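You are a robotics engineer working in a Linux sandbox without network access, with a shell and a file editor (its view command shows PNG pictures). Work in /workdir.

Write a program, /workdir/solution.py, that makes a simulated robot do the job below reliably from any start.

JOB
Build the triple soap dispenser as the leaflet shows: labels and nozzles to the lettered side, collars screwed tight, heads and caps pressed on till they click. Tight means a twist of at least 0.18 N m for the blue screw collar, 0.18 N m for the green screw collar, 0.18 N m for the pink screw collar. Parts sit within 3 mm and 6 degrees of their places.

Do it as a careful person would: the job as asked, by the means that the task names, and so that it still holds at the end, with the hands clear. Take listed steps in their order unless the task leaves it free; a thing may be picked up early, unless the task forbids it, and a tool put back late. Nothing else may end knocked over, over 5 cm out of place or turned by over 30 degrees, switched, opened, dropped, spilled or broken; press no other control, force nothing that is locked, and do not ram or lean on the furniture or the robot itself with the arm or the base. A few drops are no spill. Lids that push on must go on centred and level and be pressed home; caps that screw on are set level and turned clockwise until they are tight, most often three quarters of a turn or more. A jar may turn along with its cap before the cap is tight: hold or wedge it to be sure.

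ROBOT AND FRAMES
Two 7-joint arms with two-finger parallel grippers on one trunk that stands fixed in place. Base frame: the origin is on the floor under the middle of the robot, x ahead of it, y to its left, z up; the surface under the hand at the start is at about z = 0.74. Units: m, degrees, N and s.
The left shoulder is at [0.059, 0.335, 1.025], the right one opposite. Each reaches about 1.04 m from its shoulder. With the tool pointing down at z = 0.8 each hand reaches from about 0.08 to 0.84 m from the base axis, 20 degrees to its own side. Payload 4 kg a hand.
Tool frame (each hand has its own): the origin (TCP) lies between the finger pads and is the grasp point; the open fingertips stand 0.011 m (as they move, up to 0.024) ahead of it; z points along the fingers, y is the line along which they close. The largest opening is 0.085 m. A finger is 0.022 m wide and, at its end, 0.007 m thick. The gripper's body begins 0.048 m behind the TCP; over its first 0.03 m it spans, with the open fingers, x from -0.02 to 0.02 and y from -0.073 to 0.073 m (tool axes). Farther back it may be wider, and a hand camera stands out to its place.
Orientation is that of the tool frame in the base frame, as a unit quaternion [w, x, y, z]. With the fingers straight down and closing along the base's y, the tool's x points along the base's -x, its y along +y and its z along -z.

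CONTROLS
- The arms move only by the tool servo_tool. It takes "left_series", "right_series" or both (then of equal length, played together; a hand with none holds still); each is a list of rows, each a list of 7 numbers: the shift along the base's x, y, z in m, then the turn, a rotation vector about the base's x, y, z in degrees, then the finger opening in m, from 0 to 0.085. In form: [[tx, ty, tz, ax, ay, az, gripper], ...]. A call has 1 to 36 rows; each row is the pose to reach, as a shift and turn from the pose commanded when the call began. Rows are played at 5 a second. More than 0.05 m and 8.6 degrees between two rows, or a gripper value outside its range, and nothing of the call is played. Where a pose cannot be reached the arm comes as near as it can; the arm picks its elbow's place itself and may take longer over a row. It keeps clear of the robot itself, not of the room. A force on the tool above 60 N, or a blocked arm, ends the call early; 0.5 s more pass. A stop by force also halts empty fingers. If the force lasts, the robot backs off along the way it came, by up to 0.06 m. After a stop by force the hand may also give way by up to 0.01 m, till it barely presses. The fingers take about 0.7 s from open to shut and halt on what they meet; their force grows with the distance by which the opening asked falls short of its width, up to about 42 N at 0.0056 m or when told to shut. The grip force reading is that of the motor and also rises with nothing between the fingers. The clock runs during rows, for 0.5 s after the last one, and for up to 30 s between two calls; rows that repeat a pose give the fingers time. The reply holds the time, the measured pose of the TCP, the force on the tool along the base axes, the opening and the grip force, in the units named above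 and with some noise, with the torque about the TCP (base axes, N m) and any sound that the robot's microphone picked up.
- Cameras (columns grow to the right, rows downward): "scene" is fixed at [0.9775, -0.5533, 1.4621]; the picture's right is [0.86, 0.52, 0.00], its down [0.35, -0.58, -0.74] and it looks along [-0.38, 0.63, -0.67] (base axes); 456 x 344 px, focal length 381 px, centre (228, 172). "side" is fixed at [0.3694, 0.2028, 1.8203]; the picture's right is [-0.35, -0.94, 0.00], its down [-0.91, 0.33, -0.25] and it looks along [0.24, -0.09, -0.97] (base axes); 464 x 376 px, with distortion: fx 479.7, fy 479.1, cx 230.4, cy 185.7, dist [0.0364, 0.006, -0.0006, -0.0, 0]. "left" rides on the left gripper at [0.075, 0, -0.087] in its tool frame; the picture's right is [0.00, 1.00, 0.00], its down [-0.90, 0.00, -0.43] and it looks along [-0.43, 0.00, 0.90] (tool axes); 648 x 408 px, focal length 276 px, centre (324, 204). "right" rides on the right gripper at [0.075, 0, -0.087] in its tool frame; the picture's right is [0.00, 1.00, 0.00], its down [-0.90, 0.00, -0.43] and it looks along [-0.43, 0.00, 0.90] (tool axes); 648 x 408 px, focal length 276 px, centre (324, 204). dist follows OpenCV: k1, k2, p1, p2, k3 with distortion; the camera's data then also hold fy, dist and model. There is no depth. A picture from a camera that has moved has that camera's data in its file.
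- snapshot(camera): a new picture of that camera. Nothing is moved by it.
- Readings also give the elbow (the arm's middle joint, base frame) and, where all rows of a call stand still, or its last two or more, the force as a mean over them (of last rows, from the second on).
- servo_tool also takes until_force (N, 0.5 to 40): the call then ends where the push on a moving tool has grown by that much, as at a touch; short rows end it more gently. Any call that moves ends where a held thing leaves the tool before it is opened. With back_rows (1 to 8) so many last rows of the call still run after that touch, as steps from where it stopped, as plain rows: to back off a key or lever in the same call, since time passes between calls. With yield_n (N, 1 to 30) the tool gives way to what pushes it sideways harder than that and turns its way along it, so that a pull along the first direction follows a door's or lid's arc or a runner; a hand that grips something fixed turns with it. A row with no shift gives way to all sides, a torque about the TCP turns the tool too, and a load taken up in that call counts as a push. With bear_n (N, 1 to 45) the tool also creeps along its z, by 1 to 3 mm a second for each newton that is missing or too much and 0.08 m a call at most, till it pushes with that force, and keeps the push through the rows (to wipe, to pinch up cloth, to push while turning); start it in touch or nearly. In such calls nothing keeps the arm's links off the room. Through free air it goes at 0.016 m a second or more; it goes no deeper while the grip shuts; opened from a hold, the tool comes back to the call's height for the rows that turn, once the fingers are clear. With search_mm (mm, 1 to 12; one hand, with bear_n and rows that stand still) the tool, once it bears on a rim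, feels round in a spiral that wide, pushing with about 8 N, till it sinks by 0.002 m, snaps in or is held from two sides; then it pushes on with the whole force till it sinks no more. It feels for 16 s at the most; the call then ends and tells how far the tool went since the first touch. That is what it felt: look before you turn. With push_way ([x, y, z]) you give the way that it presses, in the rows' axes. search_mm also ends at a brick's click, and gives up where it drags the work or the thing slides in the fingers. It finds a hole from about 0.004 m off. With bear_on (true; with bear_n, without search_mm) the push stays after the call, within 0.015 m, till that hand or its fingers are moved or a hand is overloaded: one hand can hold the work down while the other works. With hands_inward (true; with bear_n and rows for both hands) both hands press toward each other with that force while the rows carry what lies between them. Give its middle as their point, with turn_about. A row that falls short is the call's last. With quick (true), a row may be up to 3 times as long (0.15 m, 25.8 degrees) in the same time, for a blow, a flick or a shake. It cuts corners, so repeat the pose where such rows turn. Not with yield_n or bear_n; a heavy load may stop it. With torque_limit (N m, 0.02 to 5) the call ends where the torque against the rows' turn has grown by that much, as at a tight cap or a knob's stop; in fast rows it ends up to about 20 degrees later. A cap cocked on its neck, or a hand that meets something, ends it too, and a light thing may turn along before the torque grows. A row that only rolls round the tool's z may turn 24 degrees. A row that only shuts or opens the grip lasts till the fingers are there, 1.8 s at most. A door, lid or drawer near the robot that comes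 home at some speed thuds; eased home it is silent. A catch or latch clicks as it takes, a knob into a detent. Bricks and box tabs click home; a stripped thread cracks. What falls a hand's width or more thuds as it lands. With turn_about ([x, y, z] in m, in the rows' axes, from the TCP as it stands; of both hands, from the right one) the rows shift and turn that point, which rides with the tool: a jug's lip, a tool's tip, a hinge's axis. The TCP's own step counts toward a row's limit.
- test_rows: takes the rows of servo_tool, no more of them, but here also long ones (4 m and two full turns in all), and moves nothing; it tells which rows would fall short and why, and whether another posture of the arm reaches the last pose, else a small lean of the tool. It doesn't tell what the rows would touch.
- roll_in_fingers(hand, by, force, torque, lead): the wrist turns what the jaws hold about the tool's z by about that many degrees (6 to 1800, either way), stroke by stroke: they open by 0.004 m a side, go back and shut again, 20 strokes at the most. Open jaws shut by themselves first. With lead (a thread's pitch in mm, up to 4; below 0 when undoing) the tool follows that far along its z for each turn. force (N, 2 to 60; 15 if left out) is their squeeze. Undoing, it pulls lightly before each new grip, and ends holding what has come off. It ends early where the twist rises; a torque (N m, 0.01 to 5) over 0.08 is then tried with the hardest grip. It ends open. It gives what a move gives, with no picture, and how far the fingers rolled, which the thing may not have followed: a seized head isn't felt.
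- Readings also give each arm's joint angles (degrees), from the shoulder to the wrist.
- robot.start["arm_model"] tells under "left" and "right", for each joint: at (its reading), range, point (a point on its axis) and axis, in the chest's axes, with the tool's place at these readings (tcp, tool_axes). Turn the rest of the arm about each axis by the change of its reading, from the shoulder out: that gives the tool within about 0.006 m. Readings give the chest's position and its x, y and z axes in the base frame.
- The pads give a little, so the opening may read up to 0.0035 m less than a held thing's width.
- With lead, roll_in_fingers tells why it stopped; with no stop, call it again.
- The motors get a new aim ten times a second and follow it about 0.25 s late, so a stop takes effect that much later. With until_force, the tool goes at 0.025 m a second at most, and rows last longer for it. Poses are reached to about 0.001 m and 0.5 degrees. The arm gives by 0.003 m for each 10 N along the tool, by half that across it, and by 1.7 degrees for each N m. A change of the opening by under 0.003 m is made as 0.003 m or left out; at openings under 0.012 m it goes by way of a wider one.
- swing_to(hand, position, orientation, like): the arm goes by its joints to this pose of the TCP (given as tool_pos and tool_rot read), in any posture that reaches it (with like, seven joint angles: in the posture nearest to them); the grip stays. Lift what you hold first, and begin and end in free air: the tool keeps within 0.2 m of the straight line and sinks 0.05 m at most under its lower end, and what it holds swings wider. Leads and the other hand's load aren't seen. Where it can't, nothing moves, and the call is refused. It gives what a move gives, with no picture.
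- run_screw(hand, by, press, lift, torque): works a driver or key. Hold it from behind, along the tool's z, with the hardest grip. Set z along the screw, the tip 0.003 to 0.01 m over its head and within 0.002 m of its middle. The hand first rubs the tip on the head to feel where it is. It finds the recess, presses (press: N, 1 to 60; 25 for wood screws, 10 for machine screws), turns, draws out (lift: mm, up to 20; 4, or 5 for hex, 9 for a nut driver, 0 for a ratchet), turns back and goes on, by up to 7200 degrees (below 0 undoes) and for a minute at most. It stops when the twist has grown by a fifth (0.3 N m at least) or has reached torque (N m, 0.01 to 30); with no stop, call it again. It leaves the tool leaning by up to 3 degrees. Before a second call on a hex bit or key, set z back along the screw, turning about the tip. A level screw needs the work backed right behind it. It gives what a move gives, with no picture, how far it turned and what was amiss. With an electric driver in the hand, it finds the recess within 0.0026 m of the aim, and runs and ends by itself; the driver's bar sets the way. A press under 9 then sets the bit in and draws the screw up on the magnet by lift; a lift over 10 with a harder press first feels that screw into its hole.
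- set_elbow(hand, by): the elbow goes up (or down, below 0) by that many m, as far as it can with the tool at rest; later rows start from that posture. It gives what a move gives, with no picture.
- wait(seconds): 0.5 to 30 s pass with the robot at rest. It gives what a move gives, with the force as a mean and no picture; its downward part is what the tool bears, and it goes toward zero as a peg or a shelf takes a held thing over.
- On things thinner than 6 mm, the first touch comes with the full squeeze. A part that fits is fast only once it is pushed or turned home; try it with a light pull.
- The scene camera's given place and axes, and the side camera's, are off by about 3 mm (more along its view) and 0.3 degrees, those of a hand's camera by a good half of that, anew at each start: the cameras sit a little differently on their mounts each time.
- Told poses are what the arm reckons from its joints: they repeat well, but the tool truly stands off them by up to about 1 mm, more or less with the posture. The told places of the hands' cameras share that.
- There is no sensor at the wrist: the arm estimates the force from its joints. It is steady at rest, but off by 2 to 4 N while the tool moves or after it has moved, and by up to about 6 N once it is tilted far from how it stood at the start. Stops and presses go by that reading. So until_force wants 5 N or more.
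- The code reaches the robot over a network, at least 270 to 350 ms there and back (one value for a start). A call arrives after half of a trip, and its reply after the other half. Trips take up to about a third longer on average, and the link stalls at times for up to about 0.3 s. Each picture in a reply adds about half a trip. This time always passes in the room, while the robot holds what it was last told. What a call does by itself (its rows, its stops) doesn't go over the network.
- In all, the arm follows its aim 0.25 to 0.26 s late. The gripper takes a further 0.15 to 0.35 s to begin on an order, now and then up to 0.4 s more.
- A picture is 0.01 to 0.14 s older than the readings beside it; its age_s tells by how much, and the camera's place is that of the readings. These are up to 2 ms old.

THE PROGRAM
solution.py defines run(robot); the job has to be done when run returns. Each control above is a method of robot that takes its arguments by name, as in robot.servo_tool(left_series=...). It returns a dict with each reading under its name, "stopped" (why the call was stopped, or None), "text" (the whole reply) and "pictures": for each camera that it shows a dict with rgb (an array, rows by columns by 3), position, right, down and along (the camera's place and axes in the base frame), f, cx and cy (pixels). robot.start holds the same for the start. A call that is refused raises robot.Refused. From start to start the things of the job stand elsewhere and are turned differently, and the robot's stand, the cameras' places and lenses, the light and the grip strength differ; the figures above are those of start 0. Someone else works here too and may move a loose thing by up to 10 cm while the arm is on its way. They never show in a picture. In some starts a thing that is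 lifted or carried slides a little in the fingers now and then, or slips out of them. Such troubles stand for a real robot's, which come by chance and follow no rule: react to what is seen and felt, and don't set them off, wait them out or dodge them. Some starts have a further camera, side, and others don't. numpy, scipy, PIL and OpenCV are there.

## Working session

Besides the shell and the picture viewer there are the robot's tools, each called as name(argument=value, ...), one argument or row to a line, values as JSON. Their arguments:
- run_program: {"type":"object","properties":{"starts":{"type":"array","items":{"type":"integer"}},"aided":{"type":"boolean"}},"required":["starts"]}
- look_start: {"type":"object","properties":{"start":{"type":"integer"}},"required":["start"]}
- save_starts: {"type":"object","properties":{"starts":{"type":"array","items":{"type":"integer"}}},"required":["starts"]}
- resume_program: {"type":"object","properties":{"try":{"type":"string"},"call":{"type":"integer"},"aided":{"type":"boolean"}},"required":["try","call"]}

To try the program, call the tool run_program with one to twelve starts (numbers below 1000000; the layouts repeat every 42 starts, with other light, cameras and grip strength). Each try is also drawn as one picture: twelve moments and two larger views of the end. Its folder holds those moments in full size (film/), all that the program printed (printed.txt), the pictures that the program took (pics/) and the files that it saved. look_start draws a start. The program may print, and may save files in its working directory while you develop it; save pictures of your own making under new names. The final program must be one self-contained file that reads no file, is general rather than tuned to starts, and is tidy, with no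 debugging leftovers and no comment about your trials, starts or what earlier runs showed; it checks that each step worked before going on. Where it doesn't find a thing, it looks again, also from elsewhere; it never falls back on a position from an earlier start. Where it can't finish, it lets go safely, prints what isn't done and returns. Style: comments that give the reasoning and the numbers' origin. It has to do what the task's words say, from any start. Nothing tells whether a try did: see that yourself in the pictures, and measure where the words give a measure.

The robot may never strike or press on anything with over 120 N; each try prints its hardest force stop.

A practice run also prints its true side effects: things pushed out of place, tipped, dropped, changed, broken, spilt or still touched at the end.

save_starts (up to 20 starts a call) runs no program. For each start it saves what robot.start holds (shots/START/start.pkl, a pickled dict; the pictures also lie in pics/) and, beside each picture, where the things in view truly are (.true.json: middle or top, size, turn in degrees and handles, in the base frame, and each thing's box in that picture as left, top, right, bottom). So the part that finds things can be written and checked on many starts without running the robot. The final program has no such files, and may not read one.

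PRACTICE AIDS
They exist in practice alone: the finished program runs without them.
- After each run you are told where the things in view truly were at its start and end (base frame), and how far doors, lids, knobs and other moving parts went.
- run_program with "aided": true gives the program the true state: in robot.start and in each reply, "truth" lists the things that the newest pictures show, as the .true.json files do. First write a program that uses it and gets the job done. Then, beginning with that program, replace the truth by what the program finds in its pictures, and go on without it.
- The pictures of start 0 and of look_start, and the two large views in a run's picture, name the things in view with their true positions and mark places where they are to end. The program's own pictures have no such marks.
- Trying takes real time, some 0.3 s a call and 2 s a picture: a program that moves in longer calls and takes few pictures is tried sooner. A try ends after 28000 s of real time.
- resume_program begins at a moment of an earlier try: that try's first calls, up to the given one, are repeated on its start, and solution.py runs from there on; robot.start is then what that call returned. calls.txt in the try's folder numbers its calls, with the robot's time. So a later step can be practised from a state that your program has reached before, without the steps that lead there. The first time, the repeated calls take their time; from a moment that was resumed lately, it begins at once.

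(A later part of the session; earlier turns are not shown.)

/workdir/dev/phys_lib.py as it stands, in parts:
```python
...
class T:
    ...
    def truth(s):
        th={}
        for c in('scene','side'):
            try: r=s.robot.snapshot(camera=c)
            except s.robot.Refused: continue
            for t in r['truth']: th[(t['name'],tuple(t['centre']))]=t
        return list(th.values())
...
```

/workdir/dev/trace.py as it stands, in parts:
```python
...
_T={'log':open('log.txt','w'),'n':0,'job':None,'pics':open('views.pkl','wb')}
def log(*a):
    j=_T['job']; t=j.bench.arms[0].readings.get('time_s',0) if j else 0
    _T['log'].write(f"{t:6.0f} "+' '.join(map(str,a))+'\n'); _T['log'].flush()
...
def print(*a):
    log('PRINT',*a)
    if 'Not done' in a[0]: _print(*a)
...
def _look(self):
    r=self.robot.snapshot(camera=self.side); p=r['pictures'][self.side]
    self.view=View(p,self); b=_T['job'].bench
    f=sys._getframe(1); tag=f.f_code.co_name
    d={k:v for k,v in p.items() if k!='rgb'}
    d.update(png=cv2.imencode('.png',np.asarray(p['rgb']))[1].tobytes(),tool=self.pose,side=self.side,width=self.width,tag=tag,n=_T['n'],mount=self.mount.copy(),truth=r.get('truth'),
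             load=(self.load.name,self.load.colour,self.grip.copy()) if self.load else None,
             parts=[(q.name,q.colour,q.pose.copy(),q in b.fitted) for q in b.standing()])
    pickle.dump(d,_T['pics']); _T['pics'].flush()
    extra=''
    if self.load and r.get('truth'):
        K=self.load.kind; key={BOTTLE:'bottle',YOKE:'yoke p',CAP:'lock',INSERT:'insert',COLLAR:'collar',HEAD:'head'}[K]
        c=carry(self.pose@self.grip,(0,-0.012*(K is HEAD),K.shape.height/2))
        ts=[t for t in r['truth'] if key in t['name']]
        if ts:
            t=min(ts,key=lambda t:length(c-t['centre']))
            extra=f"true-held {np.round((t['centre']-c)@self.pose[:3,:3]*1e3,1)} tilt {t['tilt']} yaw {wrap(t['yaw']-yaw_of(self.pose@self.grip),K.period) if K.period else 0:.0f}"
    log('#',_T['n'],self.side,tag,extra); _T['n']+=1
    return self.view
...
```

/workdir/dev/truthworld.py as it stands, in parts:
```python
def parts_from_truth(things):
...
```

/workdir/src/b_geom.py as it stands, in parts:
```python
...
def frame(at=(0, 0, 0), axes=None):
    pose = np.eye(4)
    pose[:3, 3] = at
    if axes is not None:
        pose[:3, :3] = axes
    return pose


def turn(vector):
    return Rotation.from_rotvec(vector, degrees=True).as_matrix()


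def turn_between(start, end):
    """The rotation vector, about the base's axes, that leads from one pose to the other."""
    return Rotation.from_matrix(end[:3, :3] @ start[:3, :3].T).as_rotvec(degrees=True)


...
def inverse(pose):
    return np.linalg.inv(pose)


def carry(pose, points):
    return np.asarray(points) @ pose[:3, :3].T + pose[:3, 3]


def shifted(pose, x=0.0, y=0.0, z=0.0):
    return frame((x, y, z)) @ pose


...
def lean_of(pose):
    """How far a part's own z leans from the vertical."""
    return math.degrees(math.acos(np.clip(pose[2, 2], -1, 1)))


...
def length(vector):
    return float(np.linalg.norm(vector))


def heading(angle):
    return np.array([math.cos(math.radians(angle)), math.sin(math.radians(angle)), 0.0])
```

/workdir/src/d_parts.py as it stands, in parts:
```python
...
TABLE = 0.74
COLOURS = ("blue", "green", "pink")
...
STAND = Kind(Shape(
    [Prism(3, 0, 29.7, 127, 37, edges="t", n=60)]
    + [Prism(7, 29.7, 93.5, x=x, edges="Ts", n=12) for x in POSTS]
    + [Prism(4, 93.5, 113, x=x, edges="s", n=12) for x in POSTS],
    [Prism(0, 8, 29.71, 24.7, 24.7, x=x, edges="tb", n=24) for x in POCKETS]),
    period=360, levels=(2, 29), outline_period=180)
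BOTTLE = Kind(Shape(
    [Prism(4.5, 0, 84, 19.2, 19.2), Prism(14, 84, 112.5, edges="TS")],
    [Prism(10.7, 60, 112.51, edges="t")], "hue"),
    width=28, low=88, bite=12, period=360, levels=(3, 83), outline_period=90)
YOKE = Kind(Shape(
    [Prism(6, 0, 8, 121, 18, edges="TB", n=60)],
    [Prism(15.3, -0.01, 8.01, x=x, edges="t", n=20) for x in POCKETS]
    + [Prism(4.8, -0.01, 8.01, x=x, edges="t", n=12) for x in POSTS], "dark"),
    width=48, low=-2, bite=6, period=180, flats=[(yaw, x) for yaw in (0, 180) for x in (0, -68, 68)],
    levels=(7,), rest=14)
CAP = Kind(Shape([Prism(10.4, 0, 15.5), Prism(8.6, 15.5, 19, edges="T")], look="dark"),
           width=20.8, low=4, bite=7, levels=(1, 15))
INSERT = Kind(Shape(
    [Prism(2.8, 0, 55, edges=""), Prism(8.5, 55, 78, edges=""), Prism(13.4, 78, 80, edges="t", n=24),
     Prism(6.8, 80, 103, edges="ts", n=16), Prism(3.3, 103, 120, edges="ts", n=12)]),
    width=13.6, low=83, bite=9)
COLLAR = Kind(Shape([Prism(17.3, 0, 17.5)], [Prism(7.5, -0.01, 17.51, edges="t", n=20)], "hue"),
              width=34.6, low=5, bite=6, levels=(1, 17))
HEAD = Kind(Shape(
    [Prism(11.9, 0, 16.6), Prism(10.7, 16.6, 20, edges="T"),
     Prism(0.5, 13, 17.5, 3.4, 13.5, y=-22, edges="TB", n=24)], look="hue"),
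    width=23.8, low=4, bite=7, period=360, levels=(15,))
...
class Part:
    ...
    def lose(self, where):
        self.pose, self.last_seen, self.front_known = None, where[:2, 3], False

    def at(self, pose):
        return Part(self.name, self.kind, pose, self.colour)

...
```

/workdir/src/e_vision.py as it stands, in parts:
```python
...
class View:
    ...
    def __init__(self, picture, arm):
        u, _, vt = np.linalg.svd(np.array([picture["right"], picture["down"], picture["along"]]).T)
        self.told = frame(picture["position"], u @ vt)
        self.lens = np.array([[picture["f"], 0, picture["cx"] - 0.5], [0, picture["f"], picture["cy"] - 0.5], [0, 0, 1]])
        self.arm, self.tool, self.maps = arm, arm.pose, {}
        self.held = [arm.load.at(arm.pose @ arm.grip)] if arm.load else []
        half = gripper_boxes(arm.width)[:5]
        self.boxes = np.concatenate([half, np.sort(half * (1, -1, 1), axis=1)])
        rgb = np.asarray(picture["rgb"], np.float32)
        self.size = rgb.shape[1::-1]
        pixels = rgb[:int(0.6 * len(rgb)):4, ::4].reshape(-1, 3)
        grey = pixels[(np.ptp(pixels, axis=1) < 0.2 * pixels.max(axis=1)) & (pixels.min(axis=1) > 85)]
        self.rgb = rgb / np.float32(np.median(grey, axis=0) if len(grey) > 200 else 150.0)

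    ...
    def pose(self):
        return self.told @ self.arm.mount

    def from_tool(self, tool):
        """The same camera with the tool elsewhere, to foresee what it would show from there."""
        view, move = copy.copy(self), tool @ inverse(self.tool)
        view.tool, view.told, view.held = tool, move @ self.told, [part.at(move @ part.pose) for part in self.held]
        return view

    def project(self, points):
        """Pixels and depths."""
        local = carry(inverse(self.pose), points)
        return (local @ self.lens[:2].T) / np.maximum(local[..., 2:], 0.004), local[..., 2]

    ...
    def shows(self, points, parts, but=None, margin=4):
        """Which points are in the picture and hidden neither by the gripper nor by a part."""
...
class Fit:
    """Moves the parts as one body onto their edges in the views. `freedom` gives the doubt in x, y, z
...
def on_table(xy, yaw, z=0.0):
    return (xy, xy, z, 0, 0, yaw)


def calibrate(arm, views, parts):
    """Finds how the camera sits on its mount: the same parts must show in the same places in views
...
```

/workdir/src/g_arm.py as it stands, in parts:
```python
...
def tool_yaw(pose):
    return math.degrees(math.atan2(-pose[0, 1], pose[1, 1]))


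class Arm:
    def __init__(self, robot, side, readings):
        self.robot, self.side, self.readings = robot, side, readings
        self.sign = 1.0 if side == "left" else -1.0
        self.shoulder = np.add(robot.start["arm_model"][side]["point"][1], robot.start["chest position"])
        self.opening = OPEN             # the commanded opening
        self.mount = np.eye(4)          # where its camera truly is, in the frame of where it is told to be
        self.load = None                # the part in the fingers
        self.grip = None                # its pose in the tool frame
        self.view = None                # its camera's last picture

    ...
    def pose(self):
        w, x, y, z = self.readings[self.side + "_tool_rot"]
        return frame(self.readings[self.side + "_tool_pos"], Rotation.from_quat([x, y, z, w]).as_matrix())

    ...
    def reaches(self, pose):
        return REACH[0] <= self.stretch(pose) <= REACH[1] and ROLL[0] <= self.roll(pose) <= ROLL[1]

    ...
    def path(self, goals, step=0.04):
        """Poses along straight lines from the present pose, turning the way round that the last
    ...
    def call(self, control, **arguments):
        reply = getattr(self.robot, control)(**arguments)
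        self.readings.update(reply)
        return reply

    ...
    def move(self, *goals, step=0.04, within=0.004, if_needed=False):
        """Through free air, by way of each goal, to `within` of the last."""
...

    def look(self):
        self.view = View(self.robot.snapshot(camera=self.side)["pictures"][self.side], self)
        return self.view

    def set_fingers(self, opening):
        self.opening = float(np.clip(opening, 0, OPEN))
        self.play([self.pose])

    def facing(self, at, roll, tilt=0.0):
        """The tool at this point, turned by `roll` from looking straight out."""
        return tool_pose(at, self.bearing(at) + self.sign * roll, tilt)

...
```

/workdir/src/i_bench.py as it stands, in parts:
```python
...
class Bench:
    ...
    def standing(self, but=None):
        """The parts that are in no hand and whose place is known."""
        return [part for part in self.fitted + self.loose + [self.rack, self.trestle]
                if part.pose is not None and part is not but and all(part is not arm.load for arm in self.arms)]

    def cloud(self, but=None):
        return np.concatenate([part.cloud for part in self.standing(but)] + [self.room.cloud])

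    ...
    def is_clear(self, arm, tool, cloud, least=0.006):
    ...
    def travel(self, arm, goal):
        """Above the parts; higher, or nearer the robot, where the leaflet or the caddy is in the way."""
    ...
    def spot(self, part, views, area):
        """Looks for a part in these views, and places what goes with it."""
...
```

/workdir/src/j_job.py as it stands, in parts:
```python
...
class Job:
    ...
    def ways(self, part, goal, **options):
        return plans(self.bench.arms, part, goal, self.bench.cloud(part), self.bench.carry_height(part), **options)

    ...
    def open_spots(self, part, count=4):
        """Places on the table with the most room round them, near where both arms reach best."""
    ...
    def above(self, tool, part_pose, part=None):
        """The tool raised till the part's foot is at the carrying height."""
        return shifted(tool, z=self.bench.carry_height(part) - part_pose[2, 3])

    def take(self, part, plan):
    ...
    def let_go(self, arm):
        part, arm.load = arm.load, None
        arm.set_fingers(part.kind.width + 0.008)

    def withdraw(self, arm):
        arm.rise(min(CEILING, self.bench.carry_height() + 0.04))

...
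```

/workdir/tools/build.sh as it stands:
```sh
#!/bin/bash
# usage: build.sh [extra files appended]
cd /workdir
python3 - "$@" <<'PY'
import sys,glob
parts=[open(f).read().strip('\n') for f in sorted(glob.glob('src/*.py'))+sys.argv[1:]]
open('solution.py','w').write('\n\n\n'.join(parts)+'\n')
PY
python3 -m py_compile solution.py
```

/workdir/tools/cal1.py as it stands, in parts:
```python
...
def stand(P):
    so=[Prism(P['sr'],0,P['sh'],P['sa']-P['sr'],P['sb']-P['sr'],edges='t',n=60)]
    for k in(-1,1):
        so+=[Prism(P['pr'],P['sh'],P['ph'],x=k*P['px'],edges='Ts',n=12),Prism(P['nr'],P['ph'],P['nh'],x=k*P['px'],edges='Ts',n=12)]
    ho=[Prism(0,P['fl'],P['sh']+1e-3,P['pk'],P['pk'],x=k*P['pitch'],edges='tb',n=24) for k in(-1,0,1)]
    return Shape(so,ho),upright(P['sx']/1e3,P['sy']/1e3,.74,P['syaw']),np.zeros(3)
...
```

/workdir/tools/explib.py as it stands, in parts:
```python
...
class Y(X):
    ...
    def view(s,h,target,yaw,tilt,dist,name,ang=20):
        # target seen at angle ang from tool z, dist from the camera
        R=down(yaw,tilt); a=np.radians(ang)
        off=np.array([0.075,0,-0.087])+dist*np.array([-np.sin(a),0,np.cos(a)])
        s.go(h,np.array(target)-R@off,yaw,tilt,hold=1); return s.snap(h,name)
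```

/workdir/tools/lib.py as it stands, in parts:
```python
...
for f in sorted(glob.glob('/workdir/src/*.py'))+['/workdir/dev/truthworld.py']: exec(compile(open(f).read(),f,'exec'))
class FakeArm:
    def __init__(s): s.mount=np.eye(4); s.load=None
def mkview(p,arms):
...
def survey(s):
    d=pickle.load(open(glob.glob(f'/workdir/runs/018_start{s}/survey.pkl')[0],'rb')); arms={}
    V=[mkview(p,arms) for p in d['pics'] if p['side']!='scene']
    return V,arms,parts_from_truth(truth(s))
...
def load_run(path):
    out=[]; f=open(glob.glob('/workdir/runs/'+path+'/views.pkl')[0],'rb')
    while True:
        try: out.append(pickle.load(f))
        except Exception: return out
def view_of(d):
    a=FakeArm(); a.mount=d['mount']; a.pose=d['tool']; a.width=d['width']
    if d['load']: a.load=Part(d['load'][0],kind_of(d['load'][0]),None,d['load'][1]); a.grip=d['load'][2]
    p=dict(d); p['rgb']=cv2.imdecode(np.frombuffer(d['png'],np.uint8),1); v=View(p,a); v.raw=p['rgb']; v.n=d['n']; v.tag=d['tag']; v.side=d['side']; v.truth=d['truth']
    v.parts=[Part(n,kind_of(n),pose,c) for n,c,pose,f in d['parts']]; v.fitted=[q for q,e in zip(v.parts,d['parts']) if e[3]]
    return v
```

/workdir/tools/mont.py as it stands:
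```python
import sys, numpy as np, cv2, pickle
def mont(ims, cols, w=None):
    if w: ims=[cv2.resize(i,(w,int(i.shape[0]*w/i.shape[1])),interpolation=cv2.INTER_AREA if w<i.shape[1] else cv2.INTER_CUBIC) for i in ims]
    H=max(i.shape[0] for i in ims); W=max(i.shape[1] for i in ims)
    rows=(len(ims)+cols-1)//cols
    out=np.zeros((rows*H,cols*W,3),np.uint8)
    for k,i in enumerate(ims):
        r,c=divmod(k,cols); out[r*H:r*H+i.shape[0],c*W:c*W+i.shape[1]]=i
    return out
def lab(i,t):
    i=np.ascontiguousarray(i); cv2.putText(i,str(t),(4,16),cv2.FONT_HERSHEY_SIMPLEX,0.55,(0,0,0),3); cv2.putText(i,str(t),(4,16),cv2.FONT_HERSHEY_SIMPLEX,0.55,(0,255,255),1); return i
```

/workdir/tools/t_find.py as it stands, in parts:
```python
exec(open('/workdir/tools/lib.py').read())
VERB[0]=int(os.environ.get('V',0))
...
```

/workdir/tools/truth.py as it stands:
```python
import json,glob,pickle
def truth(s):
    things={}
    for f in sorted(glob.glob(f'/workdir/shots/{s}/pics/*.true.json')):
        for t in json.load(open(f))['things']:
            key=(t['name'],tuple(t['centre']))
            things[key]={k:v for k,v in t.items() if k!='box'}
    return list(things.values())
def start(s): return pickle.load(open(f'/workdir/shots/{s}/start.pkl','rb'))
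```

run_program(
  starts=[2],
)

```text
start 2: the program ran to its end; ended at 143 s after 84 calls; force stops 0; side effects: none; picture: runs/022_start2/film.png
truly, at the start (base frame, m): dispenser stand middle [0.429, -0.031, 0.796], turned 10.0 degrees; blue dispenser bottle middle [0.57, 0.081, 0.796], turned 52.0 degrees; pump insert middle [0.587, -0.297, 0.812], turned -116.0 degrees; green dispenser bottle middle [0.356, 0.209, 0.796], turned -113.0 degrees; pump insert middle [0.565, -0.342, 0.812], turned -116.0 degrees; pink dispenser bottle middle [0.474, 0.111, 0.796], turned 59.0 degrees; pump insert middle [0.543, -0.387, 0.812], turned -116.0 degrees; yoke plate middle [0.449, 0.332, 0.758], turned -96.0 degrees; blue screw collar middle [0.678, -0.317, 0.749], turned 9.0 degrees; blue pump head middle [0.345, -0.25, 0.75], turned -115.0 degrees; green screw collar middle [0.484, -0.18, 0.749], turned -96.0 degrees; green pump head middle [0.406, -0.281, 0.75], turned 6.0 degrees; pink screw collar middle [0.334, -0.353, 0.749], turned -43.0 degrees; pink pump head middle [0.657, -0.199, 0.75], turned -116.0 degrees; lock cap middle [0.403, 0.097, 0.749], turned 142.0 degrees; lock cap middle [0.578, 0.227, 0.749], turned 50.0 degrees
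truly, at the end (base frame, m): dispenser stand middle [0.429, -0.031, 0.796], turned 10.0 degrees; blue dispenser bottle middle [0.57, 0.081, 0.796], turned 52.0 degrees; pump insert middle [0.587, -0.297, 0.812], turned -116.0 degrees; green dispenser bottle middle [0.356, 0.209, 0.796], turned -113.0 degrees; pump insert middle [0.565, -0.342, 0.812], turned -116.0 degrees; pink dispenser bottle middle [0.474, 0.111, 0.796], turned 59.0 degrees; pump insert middle [0.543, -0.387, 0.812], turned -116.0 degrees; yoke plate middle [0.449, 0.332, 0.758], turned -96.0 degrees; blue screw collar middle [0.678, -0.317, 0.749], turned 9.0 degrees; blue pump head middle [0.345, -0.25, 0.75], turned -115.0 degrees; green screw collar middle [0.484, -0.18, 0.749], turned -96.0 degrees; green pump head middle [0.406, -0.281, 0.75], turned 6.0 degrees; pink screw collar middle [0.334, -0.353, 0.749], turned -43.0 degrees; pink pump head middle [0.657, -0.199, 0.75], turned -116.0 degrees; lock cap middle [0.403, 0.097, 0.749], turned 142.0 degrees; lock cap middle [0.578, 0.227, 0.749], turned 50.0 degrees
```

```bash
cd /workdir && cat $(ls -d runs/*_start2 | tail -1)/log.txt
```

```text
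rel [ 73.7   0.4 -87.1] [-19.99 -20.07  88.37]
travel    -0.2   0.5   0.1 r0.30 | -0.1   0.3   0.1 r0.38 | -0.1   0.3   0.1 r0.40 | -0.1   0.3   0.1 r0.40
down       0.2   0.7  -0.1 r0.38 |  0.2   0.7   0.2 r0.40 |  0.2   0.7   0.2 r0.40 |  0.2   0.7   0.2 r0.40
x0.5      -0.3   0.7   0.2 r0.40 | -0.3   0.7   0.2 r0.40 | -0.3   0.7   0.2 r0.40
x1.0       0.5   0.1   0.1 r0.38 |  0.5   0.1   0.2 r0.40 |  0.5   0.1   0.2 r0.40
x0.5       0.1  -0.3   0.2 r0.40 |  0.1  -0.3   0.1 r0.40 |  0.1  -0.3   0.1 r0.40
y2         0.3   0.0   0.2 r0.38 |  0.3   0.0   0.2 r0.40 |  0.3   0.0   0.2 r0.40
dn8        0.4   0.0   0.0 r0.38 |  0.5   0.0   0.2 r0.40
dn8slow    0.5   0.2   0.1 r0.38 |  0.6   0.2   0.3 r0.40
up         0.5   0.3   0.3 r0.40 |  0.4   0.4   0.0 r0.38 |  0.4   0.4   0.0 r0.40 |  0.4   0.4   0.0 r0.40
travel     1.2   0.8   1.5 r0.18 |  1.0   0.7   1.2 r0.18 |  1.0   0.7   1.2 r0.18 |  1.0   0.7   1.2 r0.18
down       0.3   0.6   0.4 r0.18 |  0.4   0.6   0.6 r0.18 |  0.4   0.6   0.6 r0.18 |  0.4   0.6   0.6 r0.18
x0.5       0.9   0.9   0.7 r0.18 |  0.8   0.8   0.9 r0.18 |  0.8   0.9   0.8 r0.18
x1.0       0.3   0.9   0.8 r0.18 |  0.3   0.8   0.8 r0.18 |  0.3   0.8   0.8 r0.18
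x0.5      -0.3   0.2  -0.1 r0.18 | -0.2   0.3  -0.2 r0.18 | -0.2   0.3  -0.1 r0.18
y2         0.4   0.1   0.7 r0.18 |  0.3   0.0   0.5 r0.18 |  0.3   0.0   0.5 r0.18
dn8        0.6   0.2  -0.2 r0.18 |  0.7   0.2   0.1 r0.18
dn8slow    0.6   0.0   0.1 r0.18 |  0.6   0.0   0.3 r0.18
up         0.6   0.8   0.6 r0.13 |  0.6   0.7   0.6 r0.13 |  0.6   0.7   0.6 r0.18 |  0.6   0.7   0.6 r0.13
travel     0.1   0.0   0.6 r0.26 |  0.2  -0.2   0.5 r0.24 |  0.3  -0.2   0.5 r0.24 |  0.3  -0.2   0.5 r0.24
down       0.0  -0.2  -0.3 r0.24 |  0.1  -0.2   0.0 r0.24 |  0.1  -0.2   0.0 r0.24 |  0.1  -0.2   0.0 r0.24
x0.5       0.6   0.3   0.0 r0.24 |  0.5   0.2   0.1 r0.24 |  0.5   0.2   0.1 r0.24
x1.0       0.0   0.2   0.1 r0.24 |  0.0   0.2   0.0 r0.24 |  0.0   0.2   0.0 r0.24
x0.5       0.5   0.2   0.1 r0.24 |  0.5   0.2   0.1 r0.24 |  0.5   0.2   0.1 r0.24
y2         0.1   0.5   0.0 r0.27 |  0.0   0.4  -0.1 r0.24 |  0.0   0.4   0.0 r0.24
dn8        0.4  -0.0   0.5 r0.24 |  0.4   0.1   0.5 r0.24
dn8slow    0.0   0.1   0.5 r0.24 |  0.0   0.1   0.6 r0.24
up         0.4   0.5   0.3 r0.24 |  0.3   0.4   0.2 r0.24 |  0.3   0.5   0.2 r0.24 |  0.3   0.5   0.2 r0.24
```

```bash
cd /workdir && cat > /tmp/v/a.py <<'E'
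import sys; sys.path.insert(0,'/workdir/tools')
from lib import *
D=load_run('021_start107')
for d in D[50:68]:
    u,_,vt=np.linalg.svd(np.array([d['right'],d['down'],d['along']]).T); told=frame(d['position'],u@vt)
    rel=inverse(d['tool'])@told
    off=(rel[:3,3]-(0.075,0,-0.087))
    print(d['n'],d['side'][0],d['tag'][:4],np.round(d['tool'][:3,3],3),round(tool_yaw(d['tool'])),'tool',np.round(off*1e3,1),'base',np.round(d['tool'][:3,:3]@off*1e3,1),np.round(Rotation.from_matrix(rel[:3,:3]).as_rotvec(degrees=True)-(-20,-20,88.33),1))
for s in (0,1,2,3):
    st=start(s)
    for side in('left','right'):
        p=st['pictures'][side]; print(s,side,np.round((np.array(p['position'])-st[side+'_tool_pos'])*1e3,1),st[side+'_tool_rot'],end='; ')
    print()
E
export OMP_NUM_THREADS=1 OPENBLAS_NUM_THREADS=1; python3 /tmp/v/a.py
```

```text
50 r put [0.478 0.207 0.892] -124 tool [ 0.  -0.2 -0.4] base [-0.2  0.1  0.4] [0.1 0.2 0. ]
51 r fast [0.478 0.207 0.927] -123 tool [ 0.2 -0.7 -0.2] base [-0.5  0.5  0.3] [0.  0.1 0.1]
52 r take [0.27  0.114 0.915] 150 tool [-0.2  0.1  0.2] base [-0.2  0.  -0.2] [ 0.1 -0.   0. ]
53 r take [0.27  0.113 0.802] 150 tool [-0.3 -0.  -0.6] base [-0.2  0.2  0.6] [ 0.2 -0.   0.1]
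54 r take [0.27  0.113 0.769] 150 tool [-0.1 -0.1 -0.1] base [-0.   0.2  0.1] [ 0.1 -0.   0.1]
55 r put [ 0.468 -0.017  0.915] 117 tool [-0.8  0.1 -0.3] base [-0.5  0.7  0.3] [ 0.1 -0.1 -0. ]
56 r put [ 0.467 -0.022  0.89 ] 116 tool [-0.4  0.3 -0.3] base [-0.4  0.2  0.3] [ 0.1 -0.1  0.1]
57 r put [ 0.467 -0.021  0.89 ] 117 tool [ 0.1  0.3 -0.1] base [-0.2 -0.2  0.1] [ 0.  -0.1  0.1]
58 r put [ 0.467 -0.022  0.89 ] 116 tool [-0.3 -0.   0.2] base [-0.1  0.3 -0.2] [ 0.1 -0.   0. ]
59 r put [ 0.466 -0.022  0.89 ] 117 tool [-0.1 -0.2 -0.4] base [0.1 0.2 0.4] [0.1 0.1 0. ]
60 r put [ 0.467 -0.024  0.89 ] 116 tool [0.1 0.2 0.1] base [-0.1 -0.2 -0.1] [0.1 0.  0. ]
61 r put [ 0.466 -0.023  0.89 ] 116 tool [-0.1 -0.2 -0.1] base [0.1 0.2 0.1] [ 0. -0.  0.]
62 r put [ 0.468 -0.022  0.89 ] 116 tool [-0.4  0.3 -0. ] base [-0.4  0.2  0. ] [ 0.1 -0.   0. ]
63 r put [ 0.465 -0.022  0.89 ] 117 tool [-0.1  0.2 -0.4] base [-0.2 -0.   0.4] [ 0.2 -0.1  0.1]
64 r put [ 0.468 -0.023  0.89 ] 116 tool [-0.1 -0.   0.2] base [-0.   0.1 -0.2] [ 0.1 -0.   0. ]
65 r put [ 0.467 -0.021  0.89 ] 117 tool [-0.4  0.4  0.1] base [-0.5  0.2 -0.1] [ 0.1 -0.   0.2]
66 r set_ [0.339 0.1   0.915] 116 tool [0.  0.1 0. ] base [-0.1 -0.1 -0. ] [ 0.1 -0.1 -0. ]
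67 l take [0.34  0.1   0.915] 42 tool [ 0.7  0.5 -0.2] base [-0.8 -0.1  0.2] [ 0.  -0.2  0. ]
0 left [-75.1   0.9  87. ] [0.0, 0.0, 1.0, 0.0]; 0 right [-74.7  -0.1  87. ] [0.0, 0.0, 1.0, 0.0]; 
1 left [-74.4  -0.6  86.9] [0.0, 0.0, 1.0, 0.0]; 1 right [-75.5  -0.6  87.1] [0.0, 0.0, 1.0, 0.0]; 
2 left [-73.7   0.4  87.1] [0.0, 0.0, 1.0, 0.0]; 2 right [-74.8  -0.3  87.1] [0.0, 0.0, 1.0, 0.0]; 
3 left [-74.8   0.6  87.2] [0.0, -0.001, 1.0, 0.0]; 3 right [-74.8   0.   86.9] [0.001, -0.001, 1.0, 0.0]; 
```

```bash
cd /workdir && cat > /tmp/v/a.py <<'E'
import sys; sys.path.insert(0,'/workdir/tools')
from lib import *
D=load_run('021_start110')
for d in [d for d in D if d['side']=='left'][:26]:
    u,_,vt=np.linalg.svd(np.array([d['right'],d['down'],d['along']]).T); told=frame(d['position'],u@vt)
    rel=inverse(d['tool'])@told
    off=(rel[:3,3]-(0.075,0,-0.087))
    print(d['n'],d['tag'][:4],np.round(d['tool'][:3,3],2),round(tool_yaw(d['tool'])),round(180-lean_of(d['tool'])),'tool',np.round(off*1e3,1),'base',np.round(d['tool'][:3,:3]@off*1e3,1))
E
export OMP_NUM_THREADS=1 OPENBLAS_NUM_THREADS=1; python3 /tmp/v/a.py
```

```text
0 surv [0.62 0.42 1.02] 49 12 tool [1.2 1.1 0.1] base [-1.6 -0.1 -0.3]
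1 surv [0.62 0.14 1.02] 21 12 tool [0.9 0.7 0.1] base [-1.   0.3 -0.2]
2 surv [0.52 0.14 1.02] 92 0 tool [-0.1  1.1  0.2] base [-1.1  0.1 -0.2]
3 surv [0.52 0.42 1.02] 90 1 tool [ 0.1  1.2 -0.2] base [-1.2 -0.2  0.2]
4 surv [0.42 0.42 1.02] -177 10 tool [-0.9 -0.2  0.2] base [-1.   0.1 -0.1]
5 surv [0.42 0.14 1.02] 177 10 tool [-0.9 -0.3  0.4] base [-1.   0.4 -0.3]
13 look [0.67 0.44 0.94] -170 0 tool [-1.  -0.6  0. ] base [-1.1  0.4 -0. ]
14 look [0.56 0.46 0.94] -121 25 tool [-0.4 -0.6 -0.2] base [-0.7  0.1  0.3]
15 take [0.65 0.36 1.  ] -160 0 tool [-1.  -1.   0.2] base [-1.3  0.6 -0.2]
16 take [0.65 0.36 0.89] -160 0 tool [-0.9 -0.6 -0.3] base [-1.1  0.2  0.3]
17 take [0.65 0.36 0.85] -160 0 tool [-0.9 -0.2 -0. ] base [-0.9 -0.1  0. ]
18 put [0.6  0.09 1.  ] -147 0 tool [-0.7 -0.8 -0. ] base [-1.   0.3  0. ]
19 look [0.56 0.09 1.  ] -147 0 tool [-1.  -0.5  0.2] base [-1.1 -0.2 -0.2]
20 put [0.6  0.09 0.89] -147 0 tool [-0.9 -0.5 -0.2] base [-1.  -0.1  0.2]
21 fast [0.6  0.09 0.93] -147 0 tool [-0.8 -0.7  0.3] base [-1.   0.1 -0.3]
22 take [0.37 0.46 1.  ] -155 0 tool [-0.4  0.2  0.1] base [-0.3 -0.4 -0.1]
23 take [0.37 0.46 0.89] -156 0 tool [-0.9 -0.7  0. ] base [-1.1  0.3 -0. ]
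24 take [0.37 0.46 0.85] -154 0 tool [-1.  -0.6 -0. ] base [-1.2  0.1  0. ]
25 put [0.54 0.05 1.  ] -2 0 tool [ 1.3 -0.3  0.4] base [-1.3 -0.2 -0.4]
26 look [0.58 0.05 1.  ] -2 0 tool [1.4 0.3 0. ] base [-1.4  0.4 -0. ]
27 put [0.54 0.05 0.89] -2 0 tool [ 1.1  0.1 -0.2] base [-1.1  0.1  0.2]
28 put [0.54 0.05 0.89] -2 0 tool [ 1.3 -0.1  0.1] base [-1.3 -0.  -0.1]
29 put [0.54 0.05 0.89] -2 0 tool [ 1.  -0.1  0.2] base [-1.  -0.  -0.2]
30 put [0.54 0.05 0.89] -2 1 tool [1.3 0.1 0.2] base [-1.3  0.2 -0.2]
31 put [0.54 0.05 0.89] -2 1 tool [1.2 0.1 0.2] base [-1.2  0.1 -0.2]
32 put [0.54 0.05 0.89] -2 0 tool [1.  0.3 0.1] base [-1.   0.3 -0.1]
```

```bash
cd /workdir && cat > /tmp/v/a.py <<'E'
import sys; sys.path.insert(0,'/workdir/tools')
from lib import *
for s in (100,102,103,105,108,110,111):
    D=load_run(f'021_start{s}'); T={}
    for d in D[:12]:
        for t in d['truth']: T[(t['name'],tuple(t['centre']))]=t
    P0=[p for p in parts_from_truth(list(T.values())) if p.kind in (BOTTLE,COLLAR,HEAD,STAND,CAP)]
    for side in('left','right'):
        ds=[d for d in D if d['side']==side]
        del_=[];rot=[]
        for d in ds:
            u,_,vt=np.linalg.svd(np.array([d['right'],d['down'],d['along']]).T); R=u@vt
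            del_.append(np.array(d['position'])-carry(d['tool'],(0.075,0,-0.087))); rot.append(turn_between(d['tool']@frame((0,0,0),turn((-20,-20,88.33))),frame((0,0,0),R)))
        delta=np.mean(del_,axis=0)
        V=[view_of(d) for d in ds[:6]]; a=V[0].arm; a.mount=np.eye(4)
        for v in V: v.arm=a
        calibrate(a,V,P0); E=[]
        for p in P0:
            q=p.at(p.pose); f=Fit([q],V,[o for o in P0 if o is not p],on_table(0.003,2 if p.kind.period else 0),0.004)
            if f.count>100 and f.support>.6: E.append(q.pose[:2,3]-p.pose[:2,3])
        print(s,side[0],'delta',np.round(delta*1e3,1),'sd',np.round(np.std(del_,axis=0)*1e3,1),'rot',np.round(np.mean(rot,axis=0),2),'camframe err',np.round(np.mean(E,axis=0)*1e3,1),'toolframe err',np.round((np.mean(E,axis=0)-delta[:2])*1e3,1),len(E))
E
export OMP_NUM_THREADS=1 OPENBLAS_NUM_THREADS=1; python3 /tmp/v/a.py
```

```text
Traceback (most recent call last):
  File "/tmp/v/a.py", line 7, in <module>
    P0=[p for p in parts_from_truth(list(T.values())) if p.kind in (BOTTLE,COLLAR,HEAD,STAND,CAP)]
                                                         ^^^^^^
AttributeError: 'str' object has no attribute 'kind'. Did you mean: 'find'?
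```

```bash
cd /workdir && cat dev/truthworld.py && sed -i 's/parts_from_truth(list(T.values())) if/parts_from_truth(list(T.values())).values() if/' /tmp/v/a.py; export OMP_NUM_THREADS=1 OPENBLAS_NUM_THREADS=1; python3 /tmp/v/a.py
```

```text
def parts_from_truth(things):
    P={}
    caps=ins=0
    for t in things:
        n=t['name']; c=t['centre']; z=t['foot_top_z'][0]
        pose=upright(c[0],c[1],z,t['yaw'])
        col=n.split()[0] if n.split()[0] in COLOURS else None
        if 'stand' in n: P['stand']=Part('stand',STAND,pose)
        elif 'bottle' in n: P[col+' bottle']=Part(col+' bottle',BOTTLE,pose,col)
        elif 'yoke' in n: P['yoke']=Part('yoke',YOKE,pose); P['trestle']=Part('trestle',TRESTLE,upright(c[0],c[1],TABLE,t['yaw']))
        elif 'lock' in n: P[f'cap{caps}']=Part(f'cap{caps}',CAP,pose); caps+=1
        elif 'insert' in n: P[f'insert{ins}']=Part(f'insert{ins}',INSERT,pose); ins+=1
        elif 'collar' in n: P[col+' collar']=Part(col+' collar',COLLAR,pose,col)
        elif 'head' in n: P[col+' head']=Part(col+' head',HEAD,pose@frame((0,0.012,0)),col)
    I=[P[f'insert{k}'].pose[:3,3] for k in range(ins)]
    if len(I)==3:
        m=np.mean(I,0); d=max(I,key=lambda p:length(p-m))-m
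        P['rack']=Part('rack',RACK,upright(m[0],m[1],TABLE,math.degrees(math.atan2(d[1],d[0]))))
    return P
def goals_for(P):
    S=P['stand'].pose; G=[]
    for c,x in zip(COLOURS,POCKETS): G.append((c+' bottle',S@frame((x/1e3,0,.008))))
    G.append(('yoke',S@frame((0,0,.0935))))
    for k,x in enumerate(POSTS): G.append((f'cap{k}',S@frame((x/1e3,0,.1015))))
    for k,x in enumerate(POCKETS): G.append((f'insert{k}',S@frame((x/1e3,0,.0425))))
    for c,x in zip(COLOURS,POCKETS): G.append((c+' collar',S@frame((x/1e3,0,.107))))
    for c,x in zip(COLOURS,POCKETS): G.append((c+' head',S@frame((x/1e3,0,.152))))
    return G
100 l delta [-0.4  0.6  0.1] sd [0.3 0.3 0.3] rot [ 0.06 -0.06  0.  ] camframe err [-0.1  1.5] toolframe err [0.2 1. ] 7
100 r delta [0.2 0.1 0.1] sd [0.2 0.3 0.2] rot [ 0.08 -0.06 -0.02] camframe err [ 1.8 -0.1] toolframe err [ 1.5 -0.2] 7
102 l delta [-0.6 -0.6  0.1] sd [0.2 0.3 0.4] rot [-0.02  0.06 -0.02] camframe err [-1.1 -0.1] toolframe err [-0.5  0.5] 7
102 r delta [-0.2  0.1  0.1] sd [0.2 0.3 0.2] rot [-0.01  0.05 -0.  ] camframe err [-0.6  0.2] toolframe err [-0.4  0. ] 6
103 l delta [-0.4 -0.9  0.1] sd [0.2 0.4 0.4] rot [0.02 0.01 0.01] camframe err [ 0.1 -1.4] toolframe err [ 0.4 -0.5] 5
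103 r delta [-0.3  0.1  0. ] sd [0.2 0.2 0.2] rot [0.01 0.01 0.01] camframe err [-0.7 -0.3] toolframe err [-0.4 -0.5] 7
105 l delta [ 0.7 -0.3  0.1] sd [0.2 0.3 0.3] rot [-0.04 -0.   -0.05] camframe err [ 1.6 -0.4] toolframe err [ 0.9 -0.1] 5
105 r delta [-0.1 -0.3  0. ] sd [0.3 0.3 0.2] rot [-0.03 -0.02 -0.01] camframe err [ 0.4 -0.8] toolframe err [ 0.4 -0.6] 8
108 l delta [-0.2  0.6 -0. ] sd [0.2 0.1 0.1] rot [ 0.07 -0.03 -0.09] camframe err [-0.4  0.8] toolframe err [-0.2  0.2] 5
108 r delta [0.4 0.1 0.1] sd [0.2 0.3 0.3] rot [ 0.03 -0.02 -0.06] camframe err [0.1 0.5] toolframe err [-0.3  0.4] 8
110 l delta [-1.   0.1 -0.1] sd [0.2 0.2 0.2] rot [-0.04  0.09  0.05] camframe err [-1.6 -0.4] toolframe err [-0.6 -0.5] 7
110 r delta [0.  0.3 0. ] sd [0.2 0.3 0.3] rot [-0.04  0.07  0.06] camframe err [-0.6  0.4] toolframe err [-0.7  0. ] 6
111 l delta [-0.   0.8  0.1] sd [0.2 0.3 0.2] rot [-0.01 -0.07 -0.02] camframe err [1.1 1.3] toolframe err [1.1 0.5] 4
111 r delta [ 0.4 -0.   0.1] sd [0.2 0.2 0.3] rot [ 0.   -0.07 -0.03] camframe err [ 0.8 -0.1] toolframe err [ 0.4 -0.1] 9
```

```bash
cd /workdir
python3 - <<'E'
def sub(f,a,b):
    s=open(f).read(); assert s.count(a)==1,(f,a,s.count(a)); open(f,'w').write(s.replace(a,b))
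sub('src/e_vision.py','''        u, _, vt = np.linalg.svd(np.array([picture["right"], picture["down"], picture["along"]]).T)
        self.told = frame(picture["position"], u @ vt)
''','')
sub('src/e_vision.py','return self.told @ self.arm.mount','return self.tool @ self.arm.mount')
sub('src/e_vision.py','view.tool, view.told, view.held = tool, move @ self.told, [','view.tool, view.held = tool, [')
sub('src/g_arm.py','''        self.mount = np.eye(4)          # where its camera truly is, in the frame of where it is told to be
''','''        # The camera's pose in the tool frame. Its told place wanders by a millimetre round the tool's
        # as that turns, so it is read only once, and then calibrated.
        told = robot.start["pictures"][side]
        axes = Rotation.from_matrix(np.transpose([told["right"], told["down"], told["along"]]))
        self.mount = inverse(self.pose) @ frame(told["position"], axes.as_matrix())
''')
sub('src/g_arm.py','''    def look(self):
''','''    def look(self):
        self.call("wait", seconds=0.5)      # the arm creeps on by 0.3 mm after a move
''')
sub('dev/trace.py',"""    r=self.robot.snapshot(camera=self.side); p=r['pictures'][self.side]""","""    self.call('wait',seconds=0.5); r=self.robot.snapshot(camera=self.side); p=r['pictures'][self.side]""")
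sub('tools/lib.py',"""    def __init__(s): s.mount=np.eye(4); s.load=None""","""    def __init__(s): s.mount=NOMINAL.copy(); s.load=None""")
sub('tools/lib.py',"""class FakeArm:""","""NOMINAL=frame((0.075,0,-0.087),turn((-20,-20,88.33)))
class FakeArm:""")
sub('tools/lib.py',"""a.mount=d['mount'];""","""a.mount=d['mount'] if d['mount'][0,3]>0.05 else NOMINAL@d['mount'];""")
E
cat > dev/droptest.py <<'E'
def run(robot):
    job=Job(robot); b=job.bench; b.survey()
    rng=np.random.default_rng(int(b.stand.pose[0,3]*1e6)); cols=list(rng.permutation(COLOURS))
    def pick(kind,col=None): return next(p for p in b.loose if p.kind is kind and p.pose is not None and col in (None,p.colour))
    todo=[(pick(CAP),'lock'),(pick(COLLAR,cols[0]),cols[0]+' screw'),(pick(HEAD,cols[1]),cols[1]+' pump head'),(pick(INSERT),'insert'),(pick(YOKE),'yoke p'),(pick(BOTTLE,cols[2]),cols[2]+' disp')]
    for part,key in todo:
      for rep in range(3):
        try:
            opts=[w for s in job.open_spots(part) for w in job.ways(part,s,any_turn=True)[:1]]
            if not opts: break
            plan=opts[rng.integers(len(opts))]; arm=plan.arm
            job.take(part,plan)
            goal=job.above(plan.goal@plan.hold,plan.goal)
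            if part.kind is YOKE: goal=arm.pose
            b.travel(arm,goal)
            if part.kind in (CAP,COLLAR,HEAD): arm.move(shifted(arm.facing(goal[:3,3],arm.roll(goal),rng.uniform(-40,40)),z=-0.0))
            elif part.kind is BOTTLE: arm.move(arm.facing(goal[:3,3],arm.roll(goal),rng.uniform(-15,15)))
            at=arm.pose[:3,3].copy(); job.let_go(arm); arm.set_fingers(0.06); arm.call('wait',seconds=2)
        except Setback as e:
            log('PRINT',e); at=arm.pose[:3,3].copy()
            if arm.load: job.let_go(arm)
        part.lose(frame(at)); job.withdraw(arm)
        tr=[t for t in robot.snapshot(camera='scene')['truth']+robot.snapshot(camera=arm.side)['truth'] if key in t['name'] and not any(length(np.array(t['centre'][:2])-q.pose[:2,3])<0.008 for q in b.standing() if q.kind is part.kind)]
        if not tr: log('CASE',part.name,'gone'); break
        t=min(tr,key=lambda t:length(np.array(t['centre'][:2])-at[:2])); c=np.array(t['centre'])
        log('CASE',part.name,_T['n'],t['centre'],t['tilt'],t['yaw'],'from',np.round(at,3))
        if c[2]<0.73: break
        a0=rng.uniform(0,360); cloud=b.cloud()
        for k in range(3):
            best=None
            for a in b.arms:
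                for da in (0,20,-20,40,-40):
                    for roll in range(45,280,30):
                        tool=a.facing((0.5,0,0.93),roll); tool=a.facing(c*(1,1,0)+(0,0,0.93),roll)
                        cam=(tool@a.mount)[:3,3]; tool=shifted(tool,*(c+0.13*heading(a0+120*k+da)-cam)[:2])
                        if not a.reaches(tool) or not b.is_clear(a,tool,cloud,0.012): continue
                        w=a.view.from_tool(tool); px=w.project(c[None])[0][0]
                        if not w.shows(c+np.array([(0,0,0),(.03,0,0),(-.03,0,0),(0,.03,0),(0,-.03,0)]),[],margin=30).all(): continue
                        cost=abs(da)/20+(a is not arm)*3+abs(a.roll(tool)-a.roll(a.pose))/100
                        if best is None or cost<best[0]: best=(cost,a,tool)
            if best:
                try: b.travel(best[1],best[2]); best[1].look()
                except Setback as e: log('PRINT',e)
        if t['tilt']<3 and part.kind is not YOKE and c[2]<0.8 and abs(t['foot_top_z'][0]-TABLE)<0.003:
            if part.kind in (CAP,COLLAR,HEAD,BOTTLE) and b.spot(part,[arm.view],(*(c[:2]-.05),*(c[:2]+.05))): continue
        break
    log('END')
E
tools/build.sh dev/trace.py dev/droptest.py && echo ok
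```

```text
ok
```

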